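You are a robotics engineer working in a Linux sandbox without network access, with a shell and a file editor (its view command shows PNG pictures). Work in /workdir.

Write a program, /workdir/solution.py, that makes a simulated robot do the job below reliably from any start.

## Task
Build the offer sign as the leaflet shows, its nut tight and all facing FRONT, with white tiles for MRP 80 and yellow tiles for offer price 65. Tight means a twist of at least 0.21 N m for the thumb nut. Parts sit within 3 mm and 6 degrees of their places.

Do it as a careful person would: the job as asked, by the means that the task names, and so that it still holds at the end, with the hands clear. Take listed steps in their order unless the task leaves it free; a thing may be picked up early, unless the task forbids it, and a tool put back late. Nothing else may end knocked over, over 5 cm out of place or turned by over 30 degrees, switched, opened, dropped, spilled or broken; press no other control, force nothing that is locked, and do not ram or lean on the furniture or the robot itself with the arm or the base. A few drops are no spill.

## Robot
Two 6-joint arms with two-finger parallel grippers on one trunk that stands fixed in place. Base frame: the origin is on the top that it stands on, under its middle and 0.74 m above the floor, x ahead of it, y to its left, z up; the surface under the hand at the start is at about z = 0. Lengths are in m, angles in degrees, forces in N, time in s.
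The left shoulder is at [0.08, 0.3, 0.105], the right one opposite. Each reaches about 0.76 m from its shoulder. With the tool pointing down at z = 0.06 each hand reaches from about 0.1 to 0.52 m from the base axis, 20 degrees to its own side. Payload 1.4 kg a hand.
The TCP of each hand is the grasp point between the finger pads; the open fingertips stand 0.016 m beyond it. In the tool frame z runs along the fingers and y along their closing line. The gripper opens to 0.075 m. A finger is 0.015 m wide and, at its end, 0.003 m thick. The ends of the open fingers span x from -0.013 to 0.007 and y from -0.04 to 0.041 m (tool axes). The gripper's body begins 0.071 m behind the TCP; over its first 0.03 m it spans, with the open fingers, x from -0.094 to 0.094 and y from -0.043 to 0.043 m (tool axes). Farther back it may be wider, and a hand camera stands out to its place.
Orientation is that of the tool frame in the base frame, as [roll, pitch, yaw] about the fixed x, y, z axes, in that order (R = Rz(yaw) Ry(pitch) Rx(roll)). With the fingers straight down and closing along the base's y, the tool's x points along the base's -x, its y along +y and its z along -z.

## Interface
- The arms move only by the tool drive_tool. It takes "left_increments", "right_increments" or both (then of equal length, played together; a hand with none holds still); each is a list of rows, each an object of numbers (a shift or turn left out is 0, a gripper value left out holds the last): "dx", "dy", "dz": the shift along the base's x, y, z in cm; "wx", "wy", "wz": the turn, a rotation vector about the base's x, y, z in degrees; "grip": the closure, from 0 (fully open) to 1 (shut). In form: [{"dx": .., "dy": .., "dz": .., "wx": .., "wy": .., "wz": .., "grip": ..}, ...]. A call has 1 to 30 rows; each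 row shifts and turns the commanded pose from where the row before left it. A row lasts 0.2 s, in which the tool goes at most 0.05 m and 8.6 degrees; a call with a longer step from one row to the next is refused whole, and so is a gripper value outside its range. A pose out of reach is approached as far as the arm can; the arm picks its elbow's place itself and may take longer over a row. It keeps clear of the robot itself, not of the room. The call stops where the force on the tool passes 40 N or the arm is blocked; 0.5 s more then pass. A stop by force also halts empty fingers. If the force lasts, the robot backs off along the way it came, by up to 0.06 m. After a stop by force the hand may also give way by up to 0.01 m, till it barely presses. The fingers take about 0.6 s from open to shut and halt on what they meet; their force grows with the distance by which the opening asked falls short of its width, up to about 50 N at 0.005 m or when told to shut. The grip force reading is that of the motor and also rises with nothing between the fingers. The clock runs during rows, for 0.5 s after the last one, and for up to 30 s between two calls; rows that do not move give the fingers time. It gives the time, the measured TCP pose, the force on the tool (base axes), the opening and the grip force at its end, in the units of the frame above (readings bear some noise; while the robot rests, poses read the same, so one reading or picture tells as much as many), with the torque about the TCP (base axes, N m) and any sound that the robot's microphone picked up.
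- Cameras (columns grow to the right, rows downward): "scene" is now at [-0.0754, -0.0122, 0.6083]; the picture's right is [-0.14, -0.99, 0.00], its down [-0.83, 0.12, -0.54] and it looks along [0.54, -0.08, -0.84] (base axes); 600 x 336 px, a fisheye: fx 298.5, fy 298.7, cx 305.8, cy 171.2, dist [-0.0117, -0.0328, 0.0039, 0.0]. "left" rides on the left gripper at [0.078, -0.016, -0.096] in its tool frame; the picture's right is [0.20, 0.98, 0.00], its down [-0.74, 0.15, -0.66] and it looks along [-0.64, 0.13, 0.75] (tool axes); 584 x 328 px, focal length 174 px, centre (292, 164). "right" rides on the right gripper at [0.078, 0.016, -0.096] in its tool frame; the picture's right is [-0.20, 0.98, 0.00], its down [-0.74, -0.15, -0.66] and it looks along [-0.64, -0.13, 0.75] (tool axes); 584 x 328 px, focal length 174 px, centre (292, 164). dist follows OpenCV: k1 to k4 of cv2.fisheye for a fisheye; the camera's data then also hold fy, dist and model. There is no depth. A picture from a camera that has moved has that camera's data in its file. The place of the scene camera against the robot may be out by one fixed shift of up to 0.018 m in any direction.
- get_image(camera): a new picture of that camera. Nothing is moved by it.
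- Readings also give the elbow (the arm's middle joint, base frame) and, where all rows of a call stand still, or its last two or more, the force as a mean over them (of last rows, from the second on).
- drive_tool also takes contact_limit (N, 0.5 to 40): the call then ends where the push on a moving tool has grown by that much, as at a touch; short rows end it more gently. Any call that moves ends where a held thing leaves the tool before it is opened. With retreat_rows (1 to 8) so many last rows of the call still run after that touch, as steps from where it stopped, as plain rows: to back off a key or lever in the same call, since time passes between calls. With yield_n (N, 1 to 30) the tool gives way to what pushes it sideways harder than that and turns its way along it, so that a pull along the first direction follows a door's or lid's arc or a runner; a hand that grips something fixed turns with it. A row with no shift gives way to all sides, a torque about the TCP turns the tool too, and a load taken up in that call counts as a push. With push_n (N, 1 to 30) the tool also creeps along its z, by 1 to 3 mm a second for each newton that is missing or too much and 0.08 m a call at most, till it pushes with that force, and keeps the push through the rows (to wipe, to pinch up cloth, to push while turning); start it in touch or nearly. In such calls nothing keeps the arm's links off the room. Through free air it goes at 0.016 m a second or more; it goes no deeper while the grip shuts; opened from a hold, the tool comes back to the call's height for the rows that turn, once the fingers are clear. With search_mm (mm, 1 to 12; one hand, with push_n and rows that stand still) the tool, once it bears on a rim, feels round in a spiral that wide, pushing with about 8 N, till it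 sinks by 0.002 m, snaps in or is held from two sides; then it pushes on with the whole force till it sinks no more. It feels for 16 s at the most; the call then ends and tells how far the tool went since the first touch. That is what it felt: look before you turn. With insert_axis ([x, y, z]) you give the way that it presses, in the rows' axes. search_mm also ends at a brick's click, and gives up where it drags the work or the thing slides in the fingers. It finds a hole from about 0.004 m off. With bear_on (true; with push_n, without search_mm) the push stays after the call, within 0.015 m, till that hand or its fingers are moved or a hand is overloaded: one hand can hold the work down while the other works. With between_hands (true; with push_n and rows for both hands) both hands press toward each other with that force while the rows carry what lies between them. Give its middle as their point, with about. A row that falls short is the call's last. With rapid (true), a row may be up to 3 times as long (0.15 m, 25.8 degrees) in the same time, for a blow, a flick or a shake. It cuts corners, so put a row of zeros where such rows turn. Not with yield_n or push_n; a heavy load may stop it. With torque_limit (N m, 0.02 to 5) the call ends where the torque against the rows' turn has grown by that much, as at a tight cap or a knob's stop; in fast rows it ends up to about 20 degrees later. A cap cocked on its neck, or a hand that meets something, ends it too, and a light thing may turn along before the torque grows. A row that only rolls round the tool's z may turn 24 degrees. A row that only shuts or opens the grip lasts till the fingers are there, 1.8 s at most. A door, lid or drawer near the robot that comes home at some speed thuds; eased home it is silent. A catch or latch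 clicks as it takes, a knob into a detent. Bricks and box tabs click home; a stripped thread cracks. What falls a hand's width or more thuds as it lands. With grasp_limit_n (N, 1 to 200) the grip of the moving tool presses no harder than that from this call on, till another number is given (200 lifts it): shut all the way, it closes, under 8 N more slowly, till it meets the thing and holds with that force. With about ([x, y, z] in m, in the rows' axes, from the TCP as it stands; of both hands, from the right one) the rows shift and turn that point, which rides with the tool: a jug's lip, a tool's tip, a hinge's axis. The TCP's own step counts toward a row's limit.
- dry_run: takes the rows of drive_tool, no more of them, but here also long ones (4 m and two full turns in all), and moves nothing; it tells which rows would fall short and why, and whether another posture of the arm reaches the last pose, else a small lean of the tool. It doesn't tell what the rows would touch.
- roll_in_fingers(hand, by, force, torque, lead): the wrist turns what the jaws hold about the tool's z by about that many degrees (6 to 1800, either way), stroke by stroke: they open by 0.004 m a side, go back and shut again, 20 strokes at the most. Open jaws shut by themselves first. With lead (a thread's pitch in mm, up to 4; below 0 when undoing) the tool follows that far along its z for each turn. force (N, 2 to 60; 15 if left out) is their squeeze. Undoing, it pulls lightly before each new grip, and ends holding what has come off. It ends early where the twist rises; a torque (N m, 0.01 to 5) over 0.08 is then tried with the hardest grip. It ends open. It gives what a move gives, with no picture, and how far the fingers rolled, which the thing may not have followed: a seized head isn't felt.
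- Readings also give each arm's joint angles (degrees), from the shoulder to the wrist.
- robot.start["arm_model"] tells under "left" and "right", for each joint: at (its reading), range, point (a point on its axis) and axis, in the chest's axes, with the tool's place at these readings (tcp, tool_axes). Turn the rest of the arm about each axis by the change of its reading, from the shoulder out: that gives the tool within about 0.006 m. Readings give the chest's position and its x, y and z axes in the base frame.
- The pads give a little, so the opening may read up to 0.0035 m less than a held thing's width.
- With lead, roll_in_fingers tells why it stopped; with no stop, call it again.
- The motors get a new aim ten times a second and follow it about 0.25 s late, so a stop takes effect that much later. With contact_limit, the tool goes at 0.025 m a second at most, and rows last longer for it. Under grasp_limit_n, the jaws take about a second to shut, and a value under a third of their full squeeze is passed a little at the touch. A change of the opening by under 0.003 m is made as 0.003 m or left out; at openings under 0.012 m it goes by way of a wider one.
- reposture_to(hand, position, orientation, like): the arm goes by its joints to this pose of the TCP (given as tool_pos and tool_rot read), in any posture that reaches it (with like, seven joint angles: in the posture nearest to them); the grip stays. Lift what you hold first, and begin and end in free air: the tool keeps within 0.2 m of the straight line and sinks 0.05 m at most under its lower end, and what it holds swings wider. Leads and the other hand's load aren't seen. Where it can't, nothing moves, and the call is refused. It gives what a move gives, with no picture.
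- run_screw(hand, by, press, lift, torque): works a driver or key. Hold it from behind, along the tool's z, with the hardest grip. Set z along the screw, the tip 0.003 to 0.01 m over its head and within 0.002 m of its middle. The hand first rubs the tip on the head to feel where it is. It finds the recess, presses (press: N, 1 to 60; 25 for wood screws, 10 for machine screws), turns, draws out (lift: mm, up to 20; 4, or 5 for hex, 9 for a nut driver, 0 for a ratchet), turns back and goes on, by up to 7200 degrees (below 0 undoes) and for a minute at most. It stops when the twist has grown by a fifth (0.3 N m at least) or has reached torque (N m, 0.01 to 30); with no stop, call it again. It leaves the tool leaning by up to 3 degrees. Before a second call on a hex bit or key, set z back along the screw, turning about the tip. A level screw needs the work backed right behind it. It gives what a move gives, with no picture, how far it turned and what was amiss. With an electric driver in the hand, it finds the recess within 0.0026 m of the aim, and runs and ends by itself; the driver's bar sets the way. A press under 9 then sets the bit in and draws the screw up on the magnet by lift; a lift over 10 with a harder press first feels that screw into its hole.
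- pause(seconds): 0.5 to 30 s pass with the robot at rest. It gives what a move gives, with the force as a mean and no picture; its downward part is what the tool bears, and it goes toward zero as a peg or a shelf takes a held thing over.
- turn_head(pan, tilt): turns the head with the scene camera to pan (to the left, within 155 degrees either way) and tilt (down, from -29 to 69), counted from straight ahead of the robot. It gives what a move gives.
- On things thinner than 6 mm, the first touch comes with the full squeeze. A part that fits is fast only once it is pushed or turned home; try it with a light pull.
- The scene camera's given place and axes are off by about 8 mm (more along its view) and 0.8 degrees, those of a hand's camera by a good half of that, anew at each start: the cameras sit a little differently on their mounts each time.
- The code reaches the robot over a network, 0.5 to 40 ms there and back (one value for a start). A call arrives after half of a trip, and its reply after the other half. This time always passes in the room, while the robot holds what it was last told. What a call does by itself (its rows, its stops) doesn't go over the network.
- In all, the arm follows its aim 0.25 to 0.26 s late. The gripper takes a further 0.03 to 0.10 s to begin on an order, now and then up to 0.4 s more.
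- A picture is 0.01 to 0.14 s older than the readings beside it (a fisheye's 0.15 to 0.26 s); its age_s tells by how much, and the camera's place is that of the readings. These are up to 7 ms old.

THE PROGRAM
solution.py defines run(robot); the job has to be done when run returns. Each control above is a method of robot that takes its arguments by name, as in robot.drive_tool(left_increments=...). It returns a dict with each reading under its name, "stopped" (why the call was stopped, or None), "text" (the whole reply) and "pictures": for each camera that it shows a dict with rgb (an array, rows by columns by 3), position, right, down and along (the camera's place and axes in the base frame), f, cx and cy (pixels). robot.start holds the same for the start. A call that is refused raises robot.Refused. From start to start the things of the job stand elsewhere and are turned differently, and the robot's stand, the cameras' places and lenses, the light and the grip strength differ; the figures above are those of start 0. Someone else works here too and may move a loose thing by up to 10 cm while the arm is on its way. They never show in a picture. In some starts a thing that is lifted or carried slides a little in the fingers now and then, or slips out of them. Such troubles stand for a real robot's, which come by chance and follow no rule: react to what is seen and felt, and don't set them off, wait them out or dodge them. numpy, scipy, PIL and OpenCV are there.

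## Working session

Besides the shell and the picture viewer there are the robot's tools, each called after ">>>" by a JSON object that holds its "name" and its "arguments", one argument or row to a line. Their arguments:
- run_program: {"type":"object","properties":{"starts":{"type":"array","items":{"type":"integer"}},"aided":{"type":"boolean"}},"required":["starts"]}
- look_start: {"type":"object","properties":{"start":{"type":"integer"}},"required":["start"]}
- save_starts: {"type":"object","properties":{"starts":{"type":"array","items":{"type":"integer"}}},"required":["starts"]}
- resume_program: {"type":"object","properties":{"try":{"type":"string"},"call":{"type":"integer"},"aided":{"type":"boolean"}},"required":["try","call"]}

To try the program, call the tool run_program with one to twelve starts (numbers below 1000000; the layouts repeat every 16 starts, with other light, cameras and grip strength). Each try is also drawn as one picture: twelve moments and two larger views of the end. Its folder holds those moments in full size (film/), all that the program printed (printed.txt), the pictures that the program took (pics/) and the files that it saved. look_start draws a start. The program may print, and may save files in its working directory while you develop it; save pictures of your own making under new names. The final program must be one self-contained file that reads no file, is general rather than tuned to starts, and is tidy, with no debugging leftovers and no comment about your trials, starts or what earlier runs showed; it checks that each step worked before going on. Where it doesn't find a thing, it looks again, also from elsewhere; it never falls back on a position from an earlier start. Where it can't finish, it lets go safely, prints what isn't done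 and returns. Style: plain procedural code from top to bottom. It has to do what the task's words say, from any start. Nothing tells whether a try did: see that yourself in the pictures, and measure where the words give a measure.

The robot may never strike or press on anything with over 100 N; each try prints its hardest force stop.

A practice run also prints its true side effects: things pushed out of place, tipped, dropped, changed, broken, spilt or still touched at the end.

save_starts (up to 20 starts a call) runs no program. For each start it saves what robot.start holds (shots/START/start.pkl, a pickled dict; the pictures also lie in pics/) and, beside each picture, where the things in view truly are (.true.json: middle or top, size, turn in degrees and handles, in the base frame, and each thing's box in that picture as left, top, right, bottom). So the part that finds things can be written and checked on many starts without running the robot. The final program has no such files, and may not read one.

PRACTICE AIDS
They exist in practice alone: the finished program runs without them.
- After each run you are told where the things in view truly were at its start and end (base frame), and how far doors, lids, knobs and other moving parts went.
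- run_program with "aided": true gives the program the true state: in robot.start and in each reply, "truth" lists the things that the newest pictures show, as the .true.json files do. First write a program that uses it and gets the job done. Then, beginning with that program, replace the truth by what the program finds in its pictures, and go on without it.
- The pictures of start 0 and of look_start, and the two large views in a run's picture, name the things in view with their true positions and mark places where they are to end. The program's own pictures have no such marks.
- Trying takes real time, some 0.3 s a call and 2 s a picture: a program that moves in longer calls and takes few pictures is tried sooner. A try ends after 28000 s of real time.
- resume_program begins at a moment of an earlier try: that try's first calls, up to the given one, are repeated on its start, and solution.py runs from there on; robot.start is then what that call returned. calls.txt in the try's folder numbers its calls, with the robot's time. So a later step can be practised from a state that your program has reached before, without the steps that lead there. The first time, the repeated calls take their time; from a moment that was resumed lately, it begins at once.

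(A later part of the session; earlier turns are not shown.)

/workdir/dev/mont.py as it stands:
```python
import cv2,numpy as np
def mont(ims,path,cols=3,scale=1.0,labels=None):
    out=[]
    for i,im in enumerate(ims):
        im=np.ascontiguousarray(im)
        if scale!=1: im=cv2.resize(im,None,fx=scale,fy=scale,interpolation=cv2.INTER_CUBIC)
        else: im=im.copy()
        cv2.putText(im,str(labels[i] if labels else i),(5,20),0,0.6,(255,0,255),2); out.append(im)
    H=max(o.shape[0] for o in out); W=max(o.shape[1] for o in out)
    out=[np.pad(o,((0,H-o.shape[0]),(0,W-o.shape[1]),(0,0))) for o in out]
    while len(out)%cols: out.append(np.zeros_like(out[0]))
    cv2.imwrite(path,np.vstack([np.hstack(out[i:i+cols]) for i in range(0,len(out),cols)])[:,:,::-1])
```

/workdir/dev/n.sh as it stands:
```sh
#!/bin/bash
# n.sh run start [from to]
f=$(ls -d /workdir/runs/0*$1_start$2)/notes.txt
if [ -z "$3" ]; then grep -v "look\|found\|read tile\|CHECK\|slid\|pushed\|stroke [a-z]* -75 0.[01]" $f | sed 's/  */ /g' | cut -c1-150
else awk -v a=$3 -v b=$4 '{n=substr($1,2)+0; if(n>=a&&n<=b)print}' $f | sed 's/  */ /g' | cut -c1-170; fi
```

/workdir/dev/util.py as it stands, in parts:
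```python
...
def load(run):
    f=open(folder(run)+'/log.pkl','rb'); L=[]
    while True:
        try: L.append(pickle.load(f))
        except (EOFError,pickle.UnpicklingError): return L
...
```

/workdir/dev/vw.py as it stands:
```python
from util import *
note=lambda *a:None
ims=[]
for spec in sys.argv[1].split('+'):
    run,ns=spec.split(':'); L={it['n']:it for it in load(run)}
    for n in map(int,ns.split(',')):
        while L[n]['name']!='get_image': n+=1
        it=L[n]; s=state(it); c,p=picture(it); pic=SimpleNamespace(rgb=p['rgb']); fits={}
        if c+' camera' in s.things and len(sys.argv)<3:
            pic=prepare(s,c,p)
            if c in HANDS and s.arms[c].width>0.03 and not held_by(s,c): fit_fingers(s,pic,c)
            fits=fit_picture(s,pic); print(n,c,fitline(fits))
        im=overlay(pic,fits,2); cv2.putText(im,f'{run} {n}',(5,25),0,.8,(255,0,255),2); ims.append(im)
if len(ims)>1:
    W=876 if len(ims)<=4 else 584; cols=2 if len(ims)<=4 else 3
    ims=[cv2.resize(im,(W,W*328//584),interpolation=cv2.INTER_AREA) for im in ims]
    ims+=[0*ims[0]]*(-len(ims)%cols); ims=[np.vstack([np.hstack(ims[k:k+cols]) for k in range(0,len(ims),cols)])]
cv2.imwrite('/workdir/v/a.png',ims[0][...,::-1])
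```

>>> {"name": "run_program", "arguments": {
  "starts": [55,58,59,61,89,96],
  "aided": true
}}

```text
start 55: the program ran to its end; ended at 790 s after 534 calls; force stops 0; side effects: none; picture: runs/037_start55/film.png
truly, at the start (base frame, m): sign foot middle [0.166, 0.052, 0.068], turned 90.0 degrees; sign column middle [0.382, -0.04, 0.035], turned -171.0 degrees; price rail middle [0.438, 0.038, 0.017], turned 92.0 degrees; zero tile middle [0.19, -0.14, 0.037], turned -90.0 degrees; eight tile middle [0.19, -0.24, 0.037], turned -90.0 degrees; five tile middle [0.26, -0.14, 0.037], turned -90.0 degrees; six tile middle [0.26, -0.19, 0.037], turned -90.0 degrees; header board middle [0.285, 0.278, 0.071], turned 0.0 degrees; thumb nut middle [0.287, 0.078, 0.008], turned -7.0 degrees; seven tile middle [0.26, -0.24, 0.037], turned -90.0 degrees; flush block carton middle [0.399, 0.51, 0.035], turned -88.0 degrees; rose soap carton middle [0.321, 0.51, 0.043], turned -93.0 degrees; three tile middle [0.19, -0.19, 0.037], turned -90.0 degrees; oats carton middle [0.295, -0.525, 0.02], turned -87.0 degrees; moth ball carton middle [0.243, 0.51, 0.037], turned -89.0 degrees; leaflet middle [0.571, -0.059, 0.133], turned -90.0 degrees
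truly, at the end (base frame, m): sign foot middle [0.192, 0.043, 0.068], turned -17.0 degrees; sign column middle [0.193, 0.042, 0.051], turned 173.0 degrees; price rail middle [0.192, 0.043, 0.103], turned -17.0 degrees; zero tile middle [0.19, -0.14, 0.037], turned -90.0 degrees; eight tile middle [0.19, -0.24, 0.037], turned -90.0 degrees; five tile middle [0.26, -0.14, 0.037], turned -90.0 degrees; six tile middle [0.26, -0.19, 0.037], turned -90.0 degrees; header board middle [0.285, 0.278, 0.071], turned 0.0 degrees; thumb nut middle [0.192, 0.043, 0.135], turned -60.0 degrees; three tile middle [0.19, -0.19, 0.037], turned -90.0 degrees; seven tile middle [0.26, -0.24, 0.037], turned -90.0 degrees; leaflet middle [0.571, -0.059, 0.133], turned -90.0 degrees; shoe polish carton middle [0.095, -0.525, 0.015], turned -85.0 degrees; salt carton middle [0.195, -0.525, 0.018], turned -94.0 degrees; oats carton middle [0.295, -0.525, 0.02], turned -87.0 degrees
truly, parts that move: brown carton left top flap turns from 90 (shut) to 0 (open) degrees: 0 at the start, 0 to 0 on the way, 0 at the end; brown carton left wall turns from 90 (shut) to 0 (open) degrees: 2 at the start, 2 to 2 on the way, 2 at the end
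Setback: the rail slipped out
Setback: the rail slipped out
Setback: the column slipped out
Setback: the column slipped out
Setback: the nut slipped out

start 58: the program ran to its end; ended at 402 s after 124 calls; force stops 0; side effects: none; picture: runs/037_start58/film.png
truly, at the start (base frame, m): sign foot middle [0.254, -0.202, 0.068], turned -12.0 degrees; sign column middle [0.163, -0.331, 0.035], turned 130.0 degrees; price rail middle [0.453, -0.243, 0.017], turned -86.0 degrees; zero tile middle [0.29, -0.34, 0.037], turned -90.0 degrees; eight tile middle [0.29, -0.44, 0.037], turned -90.0 degrees; five tile middle [0.36, -0.34, 0.037], turned -90.0 degrees; six tile middle [0.36, -0.39, 0.037], turned -90.0 degrees; header board middle [0.385, 0.075, 0.071], turned 0.0 degrees; thumb nut middle [0.246, -0.022, 0.008], turned 82.0 degrees; rose soap carton middle [0.421, 0.31, 0.043], turned -93.0 degrees; moth ball carton middle [0.343, 0.31, 0.037], turned -89.0 degrees; flush block carton middle [0.499, 0.31, 0.035], turned -88.0 degrees; rose soap carton middle [0.421, 0.405, 0.043], turned -88.0 degrees; moth ball carton middle [0.343, 0.405, 0.037], turned -93.0 degrees; air freshener carton middle [0.265, 0.31, 0.039], turned -86.0 degrees; three tile middle [0.29, -0.39, 0.037], turned -90.0 degrees
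truly, at the end (base frame, m): sign foot middle [0.292, -0.152, 0.068], turned -11.0 degrees; sign column middle [0.247, -0.338, 0.012], turned -172.0 degrees; price rail middle [0.453, -0.243, 0.017], turned -86.0 degrees; zero tile middle [0.29, -0.34, 0.037], turned -90.0 degrees; eight tile middle [0.29, -0.44, 0.037], turned -90.0 degrees; five tile middle [0.36, -0.34, 0.037], turned -90.0 degrees; six tile middle [0.36, -0.39, 0.037], turned -90.0 degrees; header board middle [0.385, 0.075, 0.071], turned 0.0 degrees; thumb nut middle [0.246, -0.022, 0.008], turned 82.0 degrees; seven tile middle [0.36, -0.44, 0.037], turned -90.0 degrees; moth ball carton middle [0.343, 0.405, 0.037], turned -93.0 degrees; three tile middle [0.29, -0.39, 0.037], turned -90.0 degrees; air freshener carton middle [0.265, 0.405, 0.039], turned -89.0 degrees; rose soap carton middle [0.421, 0.405, 0.043], turned -88.0 degrees; moth ball carton middle [0.343, 0.31, 0.037], turned -89.0 degrees; air freshener carton middle [0.265, 0.31, 0.039], turned -86.0 degrees
Setback: the column slipped out
Setback: there is no spot to set the column aside
Setback: there is no spot to set the column aside
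Setback: there is no spot to set the column aside
Setback: there is no spot to set the column aside
Setback: there is no spot to set the column aside
Setback: there is no spot to set the column aside
Setback: there is no spot to set the column aside
Not done: column, rail, nut, white 8, white 0, yellow 6, yellow 5, header

start 59: the program ran to its end; ended at 591 s after 432 calls; force stops 0; side effects: none; picture: runs/037_start59/film.png
truly, at the start (base frame, m): sign foot middle [0.32, -0.145, 0.068], turned 82.0 degrees; sign column middle [0.181, -0.178, 0.035], turned -78.0 degrees; price rail middle [0.441, -0.243, 0.017], turned 99.0 degrees; zero tile middle [0.29, -0.34, 0.037], turned -90.0 degrees; eight tile middle [0.29, -0.44, 0.037], turned -90.0 degrees; five tile middle [0.36, -0.34, 0.037], turned -90.0 degrees; six tile middle [0.36, -0.39, 0.037], turned -90.0 degrees; header board middle [0.385, 0.075, 0.071], turned 0.0 degrees; thumb nut middle [0.244, -0.018, 0.008], turned 56.0 degrees; rose soap carton middle [0.421, 0.31, 0.043], turned -93.0 degrees; moth ball carton middle [0.343, 0.31, 0.037], turned -89.0 degrees; flush block carton middle [0.499, 0.31, 0.035], turned -88.0 degrees; rose soap carton middle [0.421, 0.405, 0.043], turned -88.0 degrees; moth ball carton middle [0.343, 0.405, 0.037], turned -93.0 degrees; air freshener carton middle [0.265, 0.31, 0.039], turned -86.0 degrees; three tile middle [0.29, -0.39, 0.037], turned -90.0 degrees
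truly, at the end (base frame, m): sign foot middle [0.274, -0.126, 0.068], turned 81.0 degrees; sign column middle [0.274, -0.126, 0.051], turned -145.0 degrees; price rail middle [0.274, -0.126, 0.103], turned 81.0 degrees; zero tile middle [0.29, -0.34, 0.037], turned -90.0 degrees; eight tile middle [0.29, -0.44, 0.037], turned -90.0 degrees; five tile middle [0.36, -0.34, 0.037], turned -90.0 degrees; six tile middle [0.36, -0.39, 0.037], turned -90.0 degrees; header board middle [0.385, 0.075, 0.071], turned 0.0 degrees; thumb nut middle [0.274, -0.126, 0.135], turned 88.0 degrees; leaflet middle [0.629, -0.275, 0.133], turned -99.0 degrees; three tile middle [0.29, -0.39, 0.037], turned -90.0 degrees; seven tile middle [0.36, -0.44, 0.037], turned -90.0 degrees
Setback: the column slipped out
Setback: the column slipped out
Setback: the rail slipped out
Setback: the rail slipped out
Setback: the nut slipped out

start 61: the program ran to its end; ended at 576 s after 407 calls; force stops 0; side effects: none; picture: runs/037_start61/film.png
truly, at the start (base frame, m): sign foot middle [0.21, 0.008, 0.068], turned -59.0 degrees; sign column middle [0.455, 0.366, 0.035], turned -69.0 degrees; price rail middle [0.485, -0.129, 0.017], turned -92.0 degrees; zero tile middle [0.29, -0.14, 0.037], turned -90.0 degrees; eight tile middle [0.29, -0.24, 0.037], turned -90.0 degrees; five tile middle [0.36, -0.14, 0.037], turned -90.0 degrees; six tile middle [0.36, -0.19, 0.037], turned -90.0 degrees; header board middle [0.385, 0.275, 0.071], turned 0.0 degrees; thumb nut middle [0.399, 0.13, 0.008], turned 32.0 degrees; seven tile middle [0.36, -0.24, 0.037], turned -90.0 degrees; three tile middle [0.29, -0.19, 0.037], turned -90.0 degrees; rose soap carton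 middle [0.421, 0.51, 0.043], turned -93.0 degrees; moth ball carton middle [0.343, 0.51, 0.037], turned -89.0 degrees; oats carton middle [0.395, -0.525, 0.02], turned -87.0 degrees; flush block carton middle [0.499, 0.51, 0.035], turned -88.0 degrees; air freshener carton middle [0.265, 0.51, 0.039], turned -86.0 degrees
truly, at the end (base frame, m): sign foot middle [0.171, 0.036, 0.068], turned -55.0 degrees; sign column middle [0.171, 0.036, 0.051], turned 125.0 degrees; price rail middle [0.172, 0.036, 0.103], turned -55.0 degrees; zero tile middle [0.29, -0.14, 0.037], turned -90.0 degrees; eight tile middle [0.29, -0.24, 0.037], turned -90.0 degrees; five tile middle [0.36, -0.14, 0.037], turned -90.0 degrees; six tile middle [0.36, -0.19, 0.037], turned -90.0 degrees; header board middle [0.385, 0.275, 0.071], turned 0.0 degrees; thumb nut middle [0.171, 0.036, 0.135], turned -1.0 degrees; three tile middle [0.29, -0.19, 0.037], turned -90.0 degrees; seven tile middle [0.36, -0.24, 0.037], turned -90.0 degrees; leaflet middle [0.672, 0.021, 0.133], turned -92.0 degrees; oats carton middle [0.395, -0.525, 0.02], turned -87.0 degrees; salt carton middle [0.295, -0.525, 0.018], turned -94.0 degrees
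truly, parts that move: brown carton left wall turns from 90 (shut) to 0 (open) degrees: 2 at the start, 2 to 2 on the way, 2 at the end; brown carton left top flap turns from 90 (shut) to 0 (open) degrees: 0 at the start, 0 to 0 on the way, 0 at the end; brown carton left bottom flap turns from 90 (shut) to 0 (open) degrees: 0 at the start, 0 to 0 on the way, 0 at the end
Setback: the column slipped out
Setback: the column slipped out
Setback: the rail slipped out
Setback: the rail slipped out
Setback: the nut slipped out

start 89: the program ran to its end; ended at 711 s after 491 calls; force stops 0; side effects: none; picture: runs/037_start89/film.png
truly, at the start (base frame, m): sign foot middle [0.42, -0.021, 0.068], turned 177.0 degrees; sign column middle [0.1, -0.022, 0.035], turned -21.0 degrees; price rail middle [0.399, -0.281, 0.017], turned -91.0 degrees; zero tile middle [0.24, -0.29, 0.037], turned -90.0 degrees; eight tile middle [0.24, -0.39, 0.037], turned -90.0 degrees; five tile middle [0.31, -0.29, 0.037], turned -90.0 degrees; six tile middle [0.31, -0.34, 0.037], turned -90.0 degrees; header board middle [0.335, 0.125, 0.071], turned 0.0 degrees; thumb nut middle [0.261, -0.011, 0.008], turned 91.0 degrees; rose soap carton middle [0.371, 0.36, 0.043], turned -93.0 degrees; flush block carton middle [0.449, 0.36, 0.035], turned -88.0 degrees; moth ball carton middle [0.293, 0.36, 0.037], turned -89.0 degrees; seven tile middle [0.31, -0.39, 0.037], turned -90.0 degrees; rose soap carton middle [0.371, 0.455, 0.043], turned -88.0 degrees; three tile middle [0.24, -0.34, 0.037], turned -90.0 degrees; flush block carton middle [0.449, 0.455, 0.035], turned -92.0 degrees
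truly, at the end (base frame, m): sign foot middle [0.184, -0.093, 0.068], turned -124.0 degrees; sign column middle [0.183, -0.093, 0.051], turned -57.0 degrees; price rail middle [0.184, -0.094, 0.103], turned -125.0 degrees; zero tile middle [0.24, -0.29, 0.037], turned -90.0 degrees; eight tile middle [0.24, -0.39, 0.037], turned -90.0 degrees; five tile middle [0.31, -0.29, 0.037], turned -90.0 degrees; six tile middle [0.31, -0.34, 0.037], turned -90.0 degrees; header board middle [0.335, 0.125, 0.071], turned 0.0 degrees; thumb nut middle [0.184, -0.093, 0.135], turned 79.0 degrees; three tile middle [0.24, -0.34, 0.037], turned -90.0 degrees; seven tile middle [0.31, -0.39, 0.037], turned -90.0 degrees; leaflet middle [0.628, -0.085, 0.133], turned -89.0 degrees; salt carton middle [0.245, -0.675, 0.018], turned -94.0 degrees; shoe polish carton middle [0.145, -0.675, 0.015], turned -85.0 degrees
Setback: the nut slipped out
Setback: something has been moved
Setback: the column slipped out
Setback: the column slipped out
Setback: the rail slipped out
Setback: the rail slipped out

start 96: the program ran to its end; ended at 546 s after 380 calls; force stops 0; side effects: none; picture: runs/037_start96/film.png
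truly, at the start (base frame, m): sign foot middle [0.274, -0.118, 0.068], turned -17.0 degrees; sign column middle [0.416, 0.25, 0.035], turned -88.0 degrees; price rail middle [0.453, -0.142, 0.017], turned 114.0 degrees; zero tile middle [0.29, -0.29, 0.037], turned -90.0 degrees; eight tile middle [0.29, -0.39, 0.037], turned -90.0 degrees; five tile middle [0.36, -0.29, 0.037], turned -90.0 degrees; six tile middle [0.36, -0.34, 0.037], turned -90.0 degrees; header board middle [0.385, 0.125, 0.071], turned 0.0 degrees; thumb nut middle [0.319, 0.044, 0.008], turned 93.0 degrees; rose soap carton middle [0.421, 0.36, 0.043], turned -93.0 degrees; moth ball carton middle [0.343, 0.36, 0.037], turned -89.0 degrees; seven tile middle [0.36, -0.39, 0.037], turned -90.0 degrees; three tile middle [0.29, -0.34, 0.037], turned -90.0 degrees; flush block carton middle [0.499, 0.36, 0.035], turned -88.0 degrees; air freshener carton middle [0.265, 0.36, 0.039], turned -86.0 degrees; rose soap carton middle [0.421, 0.455, 0.043], turned -88.0 degrees
truly, at the end (base frame, m): sign foot middle [0.2, -0.102, 0.068], turned -84.0 degrees; sign column middle [0.201, -0.103, 0.051], turned -144.0 degrees; price rail middle [0.2, -0.102, 0.103], turned -84.0 degrees; zero tile middle [0.29, -0.29, 0.037], turned -90.0 degrees; eight tile middle [0.29, -0.39, 0.037], turned -90.0 degrees; five tile middle [0.36, -0.29, 0.037], turned -90.0 degrees; six tile middle [0.36, -0.34, 0.037], turned -90.0 degrees; header board middle [0.385, 0.125, 0.071], turned 0.0 degrees; thumb nut middle [0.2, -0.102, 0.135], turned -79.0 degrees; three tile middle [0.29, -0.34, 0.037], turned -90.0 degrees; air freshener carton middle [0.265, 0.36, 0.039], turned -86.0 degrees; moth ball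 carton middle [0.343, 0.36, 0.037], turned -89.0 degrees; rose soap carton middle [0.421, 0.36, 0.043], turned -93.0 degrees; seven tile middle [0.36, -0.39, 0.037], turned -90.0 degrees; flush block carton middle [0.499, 0.36, 0.035], turned -88.0 degrees; air freshener carton middle [0.265, 0.455, 0.039], turned -89.0 degrees
Setback: the column slipped out
Setback: the column slipped out
Setback: the rail slipped out
Setback: the rail slipped out
Setback: the rail's lettering can't be made out
Setback: the nut slipped out
```

```bash
cd /workdir/dev && ./n.sh 37 58 | tail -22; python - <<'E'
from util import *
L=load('37/58'); ims=[x for x in L if x['name']=='get_image']
print([(x['n'],x['args']['camera']) for x in ims[-12:]])
E
```

```text
#37 38s rail front 1 0.854 0
#39 45s site 138 [ 278.7 -206.1 0. 0. 0. -12.1] 0.637 6.56 []
#39 48s site 108 [ 271.9 -127.6 0. 0. 0. -12.1] 1.09 4.83 []
#39 49s site 10 [ 294.9 -154.7 0. 0. 0. -12.1] 1.11 2.6 []
#39 50s SLIDE right [ 0. 0. 82. 0. 0. 15.] [ 294.9 -154.7 0. 0. -0. -12.1]
#61 65s foot foot err [ 4.5 -3. 0. -0.6] [ 1.7 0. -0. -0. 0. 0.6]
#64 69s site 0 [ 296.6 -155. 0. -0. 0. -11.6] 0.546 1.95 []
#64 69s PICK column right 1 [ 0. 0. 45. 16.5 24.7 -66.1]
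#74 76s lifted right F=[-0.1 0.3 -4.2] T=[-0.04, -0.09, -0.05] w=23.7
#77 79s DROPPED column from 0.088 tool [0.2335, -0.3421, 0.1531] [([0.247, -0.338, 0.012], -172.0)]
#77 79s SETBACK the column slipped out 
#84 181s SETBACK there is no spot to set the column aside 
#91 258s SETBACK there is no spot to set the column aside 
#97 341s SETBACK there is no spot to set the column aside 
#103 414s SETBACK there is no spot to set the column aside 
#109 480s SETBACK there is no spot to set the column aside 
#115 539s SETBACK there is no spot to set the column aside 
#121 609s SETBACK there is no spot to set the column aside 
[(88, 'scene'), (91, 'right'), (94, 'scene'), (97, 'right'), (100, 'scene'), (103, 'right'), (106, 'scene'), (109, 'right'), (112, 'scene'), (115, 'right'), (118, 'scene'), (121, 'right')]
```

```bash
cd /workdir/dev && python vw.py 37/58:88,91
```

```text
88 scene foot:0.81 rail:0.99 rack:0.98 stan:0.88 head:0.83 nut:1.00 colu:0.83 t0:1.00 t1:0.70 t2:0.79 t3:0.79 t4:0.70 t5:0.93
91 right foot:1.00 rail:1.00 rack:0.91 colu:1.00 t0:0.99 t1:1.00 t3:0.95
```

View /workdir/v/a.png

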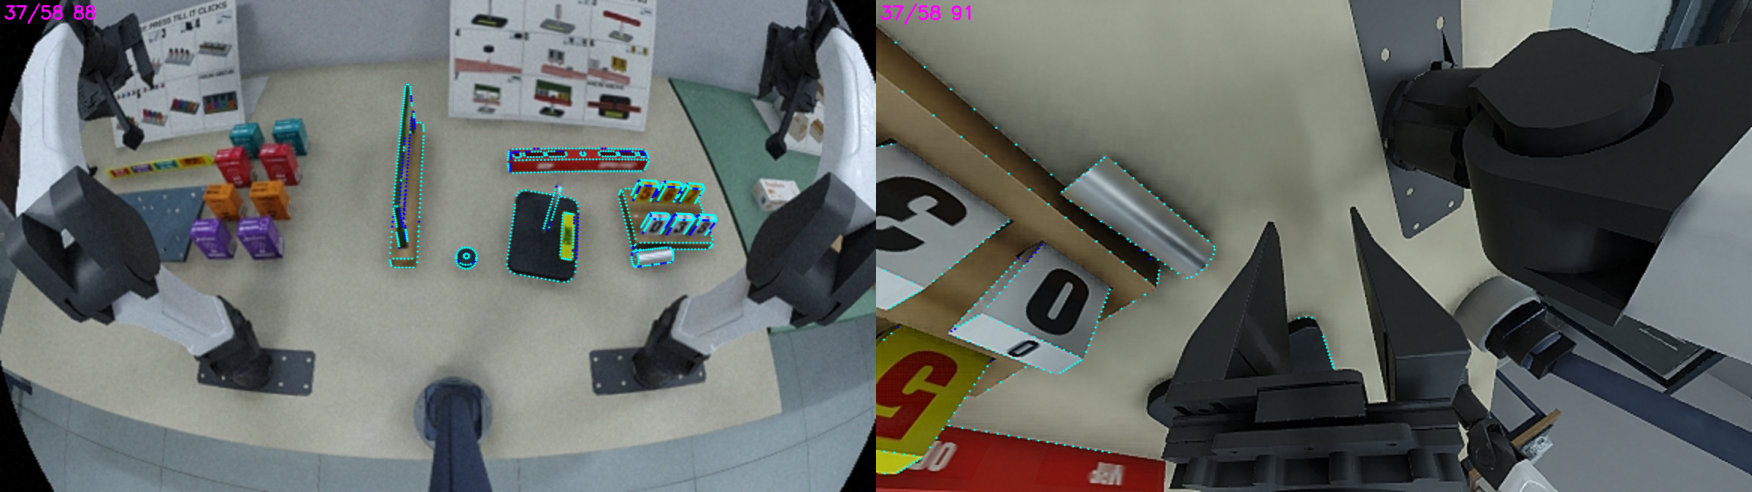

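```bash
cd /workdir && cat src/a_math.py src/b_arm.py src/e_pic.py
```

```text
"""Builds the offer sign: foot, column, price rail, thumb nut, four tiles and the header board.

One filter holds the arms' errors, the cameras' mounts and the poses of all parts, and is fed by
fitting edge models of the parts to each picture. Moves are planned against that estimate.
Lengths are in metres and angles in radians; a pose is a 4 x 4 matrix.
"""
from contextlib import suppress
from types import SimpleNamespace

import cv2
import numpy as np
from scipy import ndimage
from scipy.spatial import ConvexHull
from scipy.spatial.transform import Rotation

DEG = np.pi / 180
MM = 0.001
X, Y, Z = np.eye(3)


class Setback(Exception):
    """An attempt at a step of the job has failed."""


# ---------------------------------------------------------------- poses

def turn(axis, angle):
    """Pose that turns about base axis 0, 1 or 2; an array of angles gives an array of poses."""
    angle = np.asarray(angle, float)
    i, j = (axis + 1) % 3, (axis + 2) % 3
    pose = np.tile(np.eye(4), angle.shape + (1, 1))
    pose[..., i, i] = pose[..., j, j] = np.cos(angle)
    pose[..., j, i] = np.sin(angle)
    pose[..., i, j] = -np.sin(angle)
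    return pose


def shift(x, y, z):
    pose = np.tile(np.eye(4), np.broadcast(x, y, z).shape + (1, 1))
    pose[..., 0, 3], pose[..., 1, 3], pose[..., 2, 3] = x, y, z
    return pose


def raised(pose, height):
    return shift(0, 0, height) @ pose


def inverse(pose):
    return np.linalg.inv(pose)


def apply(pose, points):
    return np.asarray(points) @ np.swapaxes(pose[..., :3, :3], -1, -2) + (
        pose[..., None, :3, 3] if np.ndim(points) > 1 else pose[..., :3, 3])


def from_twist(twist):
    pose = shift(*twist[:3])
    pose[:3, :3] = Rotation.from_rotvec(twist[3:]).as_matrix()
    return pose


def to_twist(pose):
    return np.r_[pose[:3, 3], Rotation.from_matrix(pose[:3, :3]).as_rotvec()]


def adjoint(pose):
    """Takes a twist given in the pose's own frame into its parent's frame."""
    rotation = pose[:3, :3]
    return np.block([[rotation, np.cross(pose[:3, 3], rotation.T).T], [np.zeros((3, 3)), rotation]])


def yaw_of(pose):
    return np.arctan2(pose[..., 1, 0], pose[..., 0, 0])


def wrap(angle):
    return (angle + np.pi) % (2 * np.pi) - np.pi


def ramp(value, zero, one):
    return np.clip((value - zero) / (one - zero), 0, 1)

from a_math import *
# ---------------------------------------------------------------- arms
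# Joints of both arms: azimuth, shoulder, elbow, wrist pitch, wrist lean, roll.

HANDS = ("left", "right")
SIDE = {"left": 1, "right": -1}
OTHER = {"left": "right", "right": "left"}
BASE = {hand: shift(0.06, 0.3 * SIDE[hand], 0.105) for hand in HANDS}
SHOULDER, UPPER_ARM, FOREARM, WRIST = 0.02, 0.264, (0.245, 0.06), 0.074
DOWN = np.diag([-1.0, 1.0, -1.0, 1.0])
TOOL = DOWN @ shift(0.044, 0, 0.1663)
JOINT_LOW = np.array([-120, -50, 12, -80, -70, -117]) * DEG
JOINT_HIGH = np.array([120, 100, 150, 87.3, 70, 117]) * DEG
STICTION = np.array([0.33, 0.8, 0.72, 0.8, 0.52, 0.48]) * DEG

# An arm's errors: base twist, joint offsets, flex under its weight, backlash, play left by the last move.
ARM_SPREAD = np.r_[np.array([10, 4, 2]) * MM, np.array([0.3, 0.4, 0.3, 0.6, 0.6, 0.6, 3, 3, 3]) * DEG,
                   np.array([0, 0.8, 1, 3, 4, 2]) * DEG, [0.08 * DEG] * 6, [0.1 * DEG] * 6]
ARM_MEAN = np.r_[np.zeros(3), np.array([0, -0.7, 0, 0, 0, 0, 0, 0, 0]) * DEG,
                 np.array([0, 0.8, 1, 3.8, 5, 1]) * DEG, np.array([0.14, 0.05, 0.03, 0.05, 0.08, 0.05]) * DEG, np.zeros(6)]
OFFSET, FLEX, LASH, PLAY = (slice(k, k + 6) for k in (6, 12, 18, 24))


def links(hand, q):
    """Poses of upper arm, forearm, wrist, hand and tool for one row or many rows of joint angles."""
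    q = np.moveaxis(q, -1, 0)
    upper = BASE[hand] @ turn(2, q[0]) @ shift(SHOULDER, 0, 0) @ turn(1, q[1])
    fore = upper @ shift(0, 0, UPPER_ARM) @ turn(1, q[2] - np.pi / 2)
    wrist = fore @ shift(FOREARM[0], 0, FOREARM[1]) @ turn(1, q[3] - np.pi / 2)
    stem = wrist @ shift(0, 0, -WRIST) @ turn(0, -q[4])
    return upper, fore, wrist, stem, stem @ turn(2, -q[5]) @ TOOL


def forward(hand, q):
    return links(hand, q)[-1]


def backward(hand, pose):
    """Joint angles for one or many tool poses; NaN where the arm is too short."""
    stem = inverse(BASE[hand]) @ pose @ inverse(TOOL)
    x, y, z = np.moveaxis(stem[..., :3, 3], -1, 0)
    azimuth = np.arctan2(y, x)
    axes = turn(2, -azimuth) @ stem
    pitch = np.arctan2(axes[..., 0, 2], axes[..., 2, 2])
    out, up = np.hypot(x, y) - SHOULDER + WRIST * np.sin(pitch), z + WRIST * np.cos(pitch)
    length = np.hypot(*FOREARM)
    cosine = (out ** 2 + up ** 2 - UPPER_ARM ** 2 - length ** 2) / (2 * UPPER_ARM * length)
    bend = np.arccos(np.where(np.abs(cosine) < 1, cosine, np.nan))
    shoulder = np.arctan2(out, up) - np.arctan2(length * np.sin(bend), UPPER_ARM + length * np.cos(bend))
    elbow = bend + np.arctan2(FOREARM[1], FOREARM[0])
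    return np.stack([azimuth, shoulder, elbow, pitch + np.pi - shoulder - elbow,
                     np.arcsin(np.clip(axes[..., 1, 2], -1, 1)), np.arctan2(-axes[..., 1, 0], axes[..., 1, 1])], -1)


def joint_room(q):
    """Least distance of any joint from its end, negative beyond it."""
    return np.nan_to_num(np.minimum(q - JOINT_LOW, JOINT_HIGH - q).min(-1), nan=-1.0)


def weight_levers(hand, q):
    """Lever arms with which the arm's weight loads each joint."""
    upper, fore, wrist, stem, tool = links(hand, q)
    middle = apply(tool, [-0.03, 0, -0.12])
    levers = [np.zeros(middle.shape[:-1])]
    for link, axis, sign in ((upper, 1, 1), (fore, 1, 1), (wrist, 1, 1), (stem, 0, -1), (stem, 2, -1)):
        levers.append(sign * np.cross(link[..., :3, axis], middle - link[..., :3, 3])[..., 2] * -1)
    forearm = 0.125 * np.cos(q[..., 1] + q[..., 2] - 104 * DEG)
    levers[1] = levers[1] + forearm + 0.16 * np.sin(q[..., 1])
    levers[2] = levers[2] + forearm
    return np.stack(levers, -1)


def base_error(hand, errors):
    return BASE[hand] @ from_twist(errors[:6]) @ inverse(BASE[hand])


def joint_errors(hand, arm, q):
    errors = arm.errors
    return errors[OFFSET] + errors[FLEX] * weight_levers(hand, q) - errors[LASH] * arm.slack + errors[PLAY]


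def true_pose(s, hand, q):
    """Where the tool truly is when the motors read q."""
    arm = s.arms[hand]
    return base_error(hand, arm.errors) @ forward(hand, q + joint_errors(hand, arm, q))


def motor_angles(s, hand, pose):
    """What the motors read when the tool truly is at the pose."""
    arm = s.arms[hand]
    q = backward(hand, inverse(base_error(hand, arm.errors)) @ pose)
    return q - joint_errors(hand, arm, q)


def joint_twists(hand, q):
    """Twist of the tool, in its own frame, for a turn of each joint."""
    upper, fore, wrist, stem, tool = links(hand, q)
    to_tool = inverse(tool)
    joints = ((BASE[hand], 5, 1), (upper, 4, 1), (fore, 4, 1), (wrist, 4, 1), (stem, 3, -1), (stem, 5, -1))
    return np.stack([sign * adjoint(to_tool @ link)[:, axis] for link, axis, sign in joints], 1)

from d_hand import *
# ---------------------------------------------------------------- pictures

EDGE_BIAS = 0.2  # pixels by which blur moves an edge toward its darker side


def project(pic, points):
    """Pixels of points given in the camera's frame."""
    x, y, z = np.moveaxis(points, -1, 0)
    if pic.dist is None:
        scale = 1 / np.maximum(z, MM)
    else:
        radius = np.hypot(x, y) + 1e-12
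        angle = np.arctan2(radius, z)
        scale = angle * np.polyval(pic.dist, angle ** 2) / radius
    return np.stack([x * scale, y * scale], -1) * pic.focal + pic.centre


def sight_lines(pic, pixels):
    """Directions, in the camera's frame, in which the pixels look."""
    flat = (pixels - pic.centre) / pic.focal
    if pic.dist is None:
        return np.concatenate([flat, np.ones_like(flat[..., :1])], -1)
    angle = radius = np.linalg.norm(flat, axis=-1, keepdims=True) + 1e-12
    for _ in range(8):
        angle = radius / np.polyval(pic.dist, angle ** 2)
    return np.concatenate([flat * np.sin(angle) / radius, np.cos(angle)], -1)


def sample(image, pixels):
    pixels = pixels.astype(np.float32)
    return cv2.remap(image, pixels[..., 0], pixels[..., 1], cv2.INTER_LINEAR, borderMode=cv2.BORDER_REPLICATE)


def in_frame(pic, points, margin=3):
    pixels = project(pic, points)
    return (points[..., 2] > 0.02) & (pixels > margin).all(-1) & (pixels < pic.size - 1 - margin).all(-1)


def table_colour(pic, eye):
    """Colour of the bare table top, or None where too little of it shows."""
    rows, columns = np.mgrid[2:pic.size[1]:5, 2:pic.size[0]:5]
    lines = sight_lines(pic, np.stack([columns, rows], -1)) @ eye[:3, :3].T
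    spots = eye[:3, 3] - lines * eye[2, 3] / np.minimum(lines[..., 2:], -0.001)
    colours = pic.rgb[rows, columns]
    bright = colours.max(-1)
    bare = (np.abs(spots[..., :2] - [0.26, 0]) < [0.26, 0.42]).all(-1) & (bright > 80) & (colours.min(-1) > 0.68 * bright)
    return np.median(colours[bare], 0) if bare.sum() > 150 else None


def material_maps(colours):
    """Likeness to each material of colours that are given relative to the table top's."""
    r, g, b = np.moveaxis(colours, -1, 0)
    top = colours.max(-1)
    r_g, g_b, r_b = (r - g) / (top + 0.06), (g - b) / (top + 0.06), (r - b) / (top + 0.06)
    maps = np.ones(top.shape + (8,), np.float32)
    maps[..., RED] = ramp(r_g, 0.22, 0.42) * ramp(g_b, 0.17, 0.08)
    maps[..., YELLOW] = ramp(np.minimum(r_b, g_b), 0.35, 0.55) * ramp(r_g, 0.2, 0.1) * ramp(top, 0.25, 0.4)
    maps[..., GREEN] = ramp(-r_g, 0.03, 0.11) * ramp(g_b, 0.05, 0.15) * ramp(top, 0.85, 0.65)
    maps[..., WOOD] = ramp(r_b, 0.12, 0.25) * ramp(r_g, 0.05, 0.12) * ramp(r_g, 0.45, 0.35) * ramp(g_b, 0.03, 0.08)
    maps[..., DARK] = ramp(top, 0.72, 0.48) * ramp((np.maximum(r, g) - b) / (top + 0.35), 0.15, 0.07)
    maps[..., GREY] = ramp(np.maximum(r_b - 0.2, g_b), 0.02, -0.08) * ramp(top, 0.12, 0.25)
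    maps[..., PALE] = maps[..., GREY] * ramp(top, 0.45, 0.7)
    return maps


def facing_edges(part, eye):
    """The part's edges that face an eye in its frame: point, tangent, material on the left and on the right, facing.

    The right material is -1 on the part's outline, where something else lies behind the edge.
    The facing tells how squarely the eye sees the face beside the edge.
    """
    edges = part.edges
    view = eye - edges[:, :3]
    view /= np.linalg.norm(view, axis=1, keepdims=True)
    left, right = (edges[:, 6:9] * view).sum(1), (edges[:, 9:12] * view).sum(1)
    left_seen, right_seen, rim = left > 0.02, right > 0.02, edges[:, 13] == HOLE
    crease = (np.minimum(left, right) > 0.1) & (part.creases | (edges[:, 12] != edges[:, 13]))
    keep = np.where(rim, left > 0.15, (left_seen != right_seen) | crease)
    rows = [np.c_[edges[:, :3], edges[:, 3:6] * np.where(left_seen, 1, -1)[:, None],
                  np.where(left_seen, edges[:, 12], edges[:, 13]), np.where(crease | rim, edges[:, 13], -1),
                  np.maximum(left, right)][keep]]
    distance = np.hypot(eye[0], eye[1])
    for radius, low, high, material, count in part.rods:
        for side in (-1, 1) if distance > 1.2 * radius else ():
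            angle = np.arctan2(eye[1], eye[0]) + side * np.arccos(radius / distance)
            rows += [[radius * np.cos(angle), radius * np.sin(angle), z, 0, 0, side, material, -1, 1]
                     for z in np.linspace(low, high, count + 2)[1:-1]]
    return np.vstack(rows)


def hides(solids, eye, points, grow):
    """Which of the points the solids hide from the eye, all in one frame; eyes and points broadcast."""
    hidden = False
    for planes in (body.planes for body in solids):
        rate = (points - eye) @ planes[:, :3].T + 1e-12
        crossing = (grow - planes[:, 3] - eye @ planes[:, :3].T) / rate
        enter, leave = np.where(rate < 0, crossing, 0).max(-1), np.where(rate > 0, crossing, 1).min(-1)
        hidden = hidden | (np.maximum(enter, 0) < np.minimum(leave, 1))
    return hidden


def find_edges(pic, edges, spread):
    """Looks along each edge sample's normal for the step that suits its materials: offset and trust."""
    reach = int(5 * max(0.8, spread.max())) + 5
    steps = np.arange(-reach, reach + 1) * 0.5
    at = edges.pixel[:, None] + steps[:, None] * edges.normal[:, None]
    along = edges.normal[:, None, ::-1] * [1, -1]
    colours = sum(sample(pic.rgb, at + k * along) for k in (-1, 0, 1)) / 3
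    maps = np.concatenate([sample(pic.maps[..., :4], at), sample(pic.maps[..., 4:], at)], -1)
    each = np.arange(len(at))
    left, right = maps[each, :, edges.left], maps[each, :, np.minimum(edges.right, METAL)]
    change = colours[:, 6:-4] - colours[:, 4:-6]
    strength = np.linalg.norm(change, axis=2)
    light = colours.max(-1) + 5
    shadow = ramp(light[:, 9:-1] / light[:, 1:-9], 1.9, 2.7) * (edges.left[:, None] == DARK)  # dark, yet much lighter
    beyond = np.select(
        [edges.right[:, None] == HOLE, edges.right[:, None] >= 0, edges.left[:, None] >= GREY],
        [change[..., 0] < 0, np.maximum(right[:, 9:-1], right[:, 8:-2]), 1.0],
        np.maximum(1 - 0.85 * np.minimum(left[:, 9:-1], left[:, 8:-2]), shadow))
    trust = np.maximum(left[:, 1:-9], left[:, 2:-8]) * beyond * strength / (strength + 14)
    trust[:, 1:-1] *= (strength[:, 1:-1] >= strength[:, :-2]) & (strength[:, 1:-1] > strength[:, 2:])
    trust[:, [0, -1]] = 0
    strongest = cv2.dilate(strength, np.ones((1, 9), np.uint8)) + 1e-6
    rank = trust * (strength / strongest) ** 2 * np.exp(-0.5 * (steps[5:-5] / spread[:, None]) ** 2)
    best = np.clip(rank.argmax(1), 1, rank.shape[1] - 2)
    a, b, c = (strength[each, best + k] for k in (-1, 0, 1))
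    offset = steps[5:-5][best] + 0.25 * np.clip((a - c) / np.minimum(a - 2 * b + c, -1e-6), -1, 1)
    offset += EDGE_BIAS * np.sign(change[each, best].sum(1))
    return offset, trust[each, best] * (rank[each, best] > 0.01)
```

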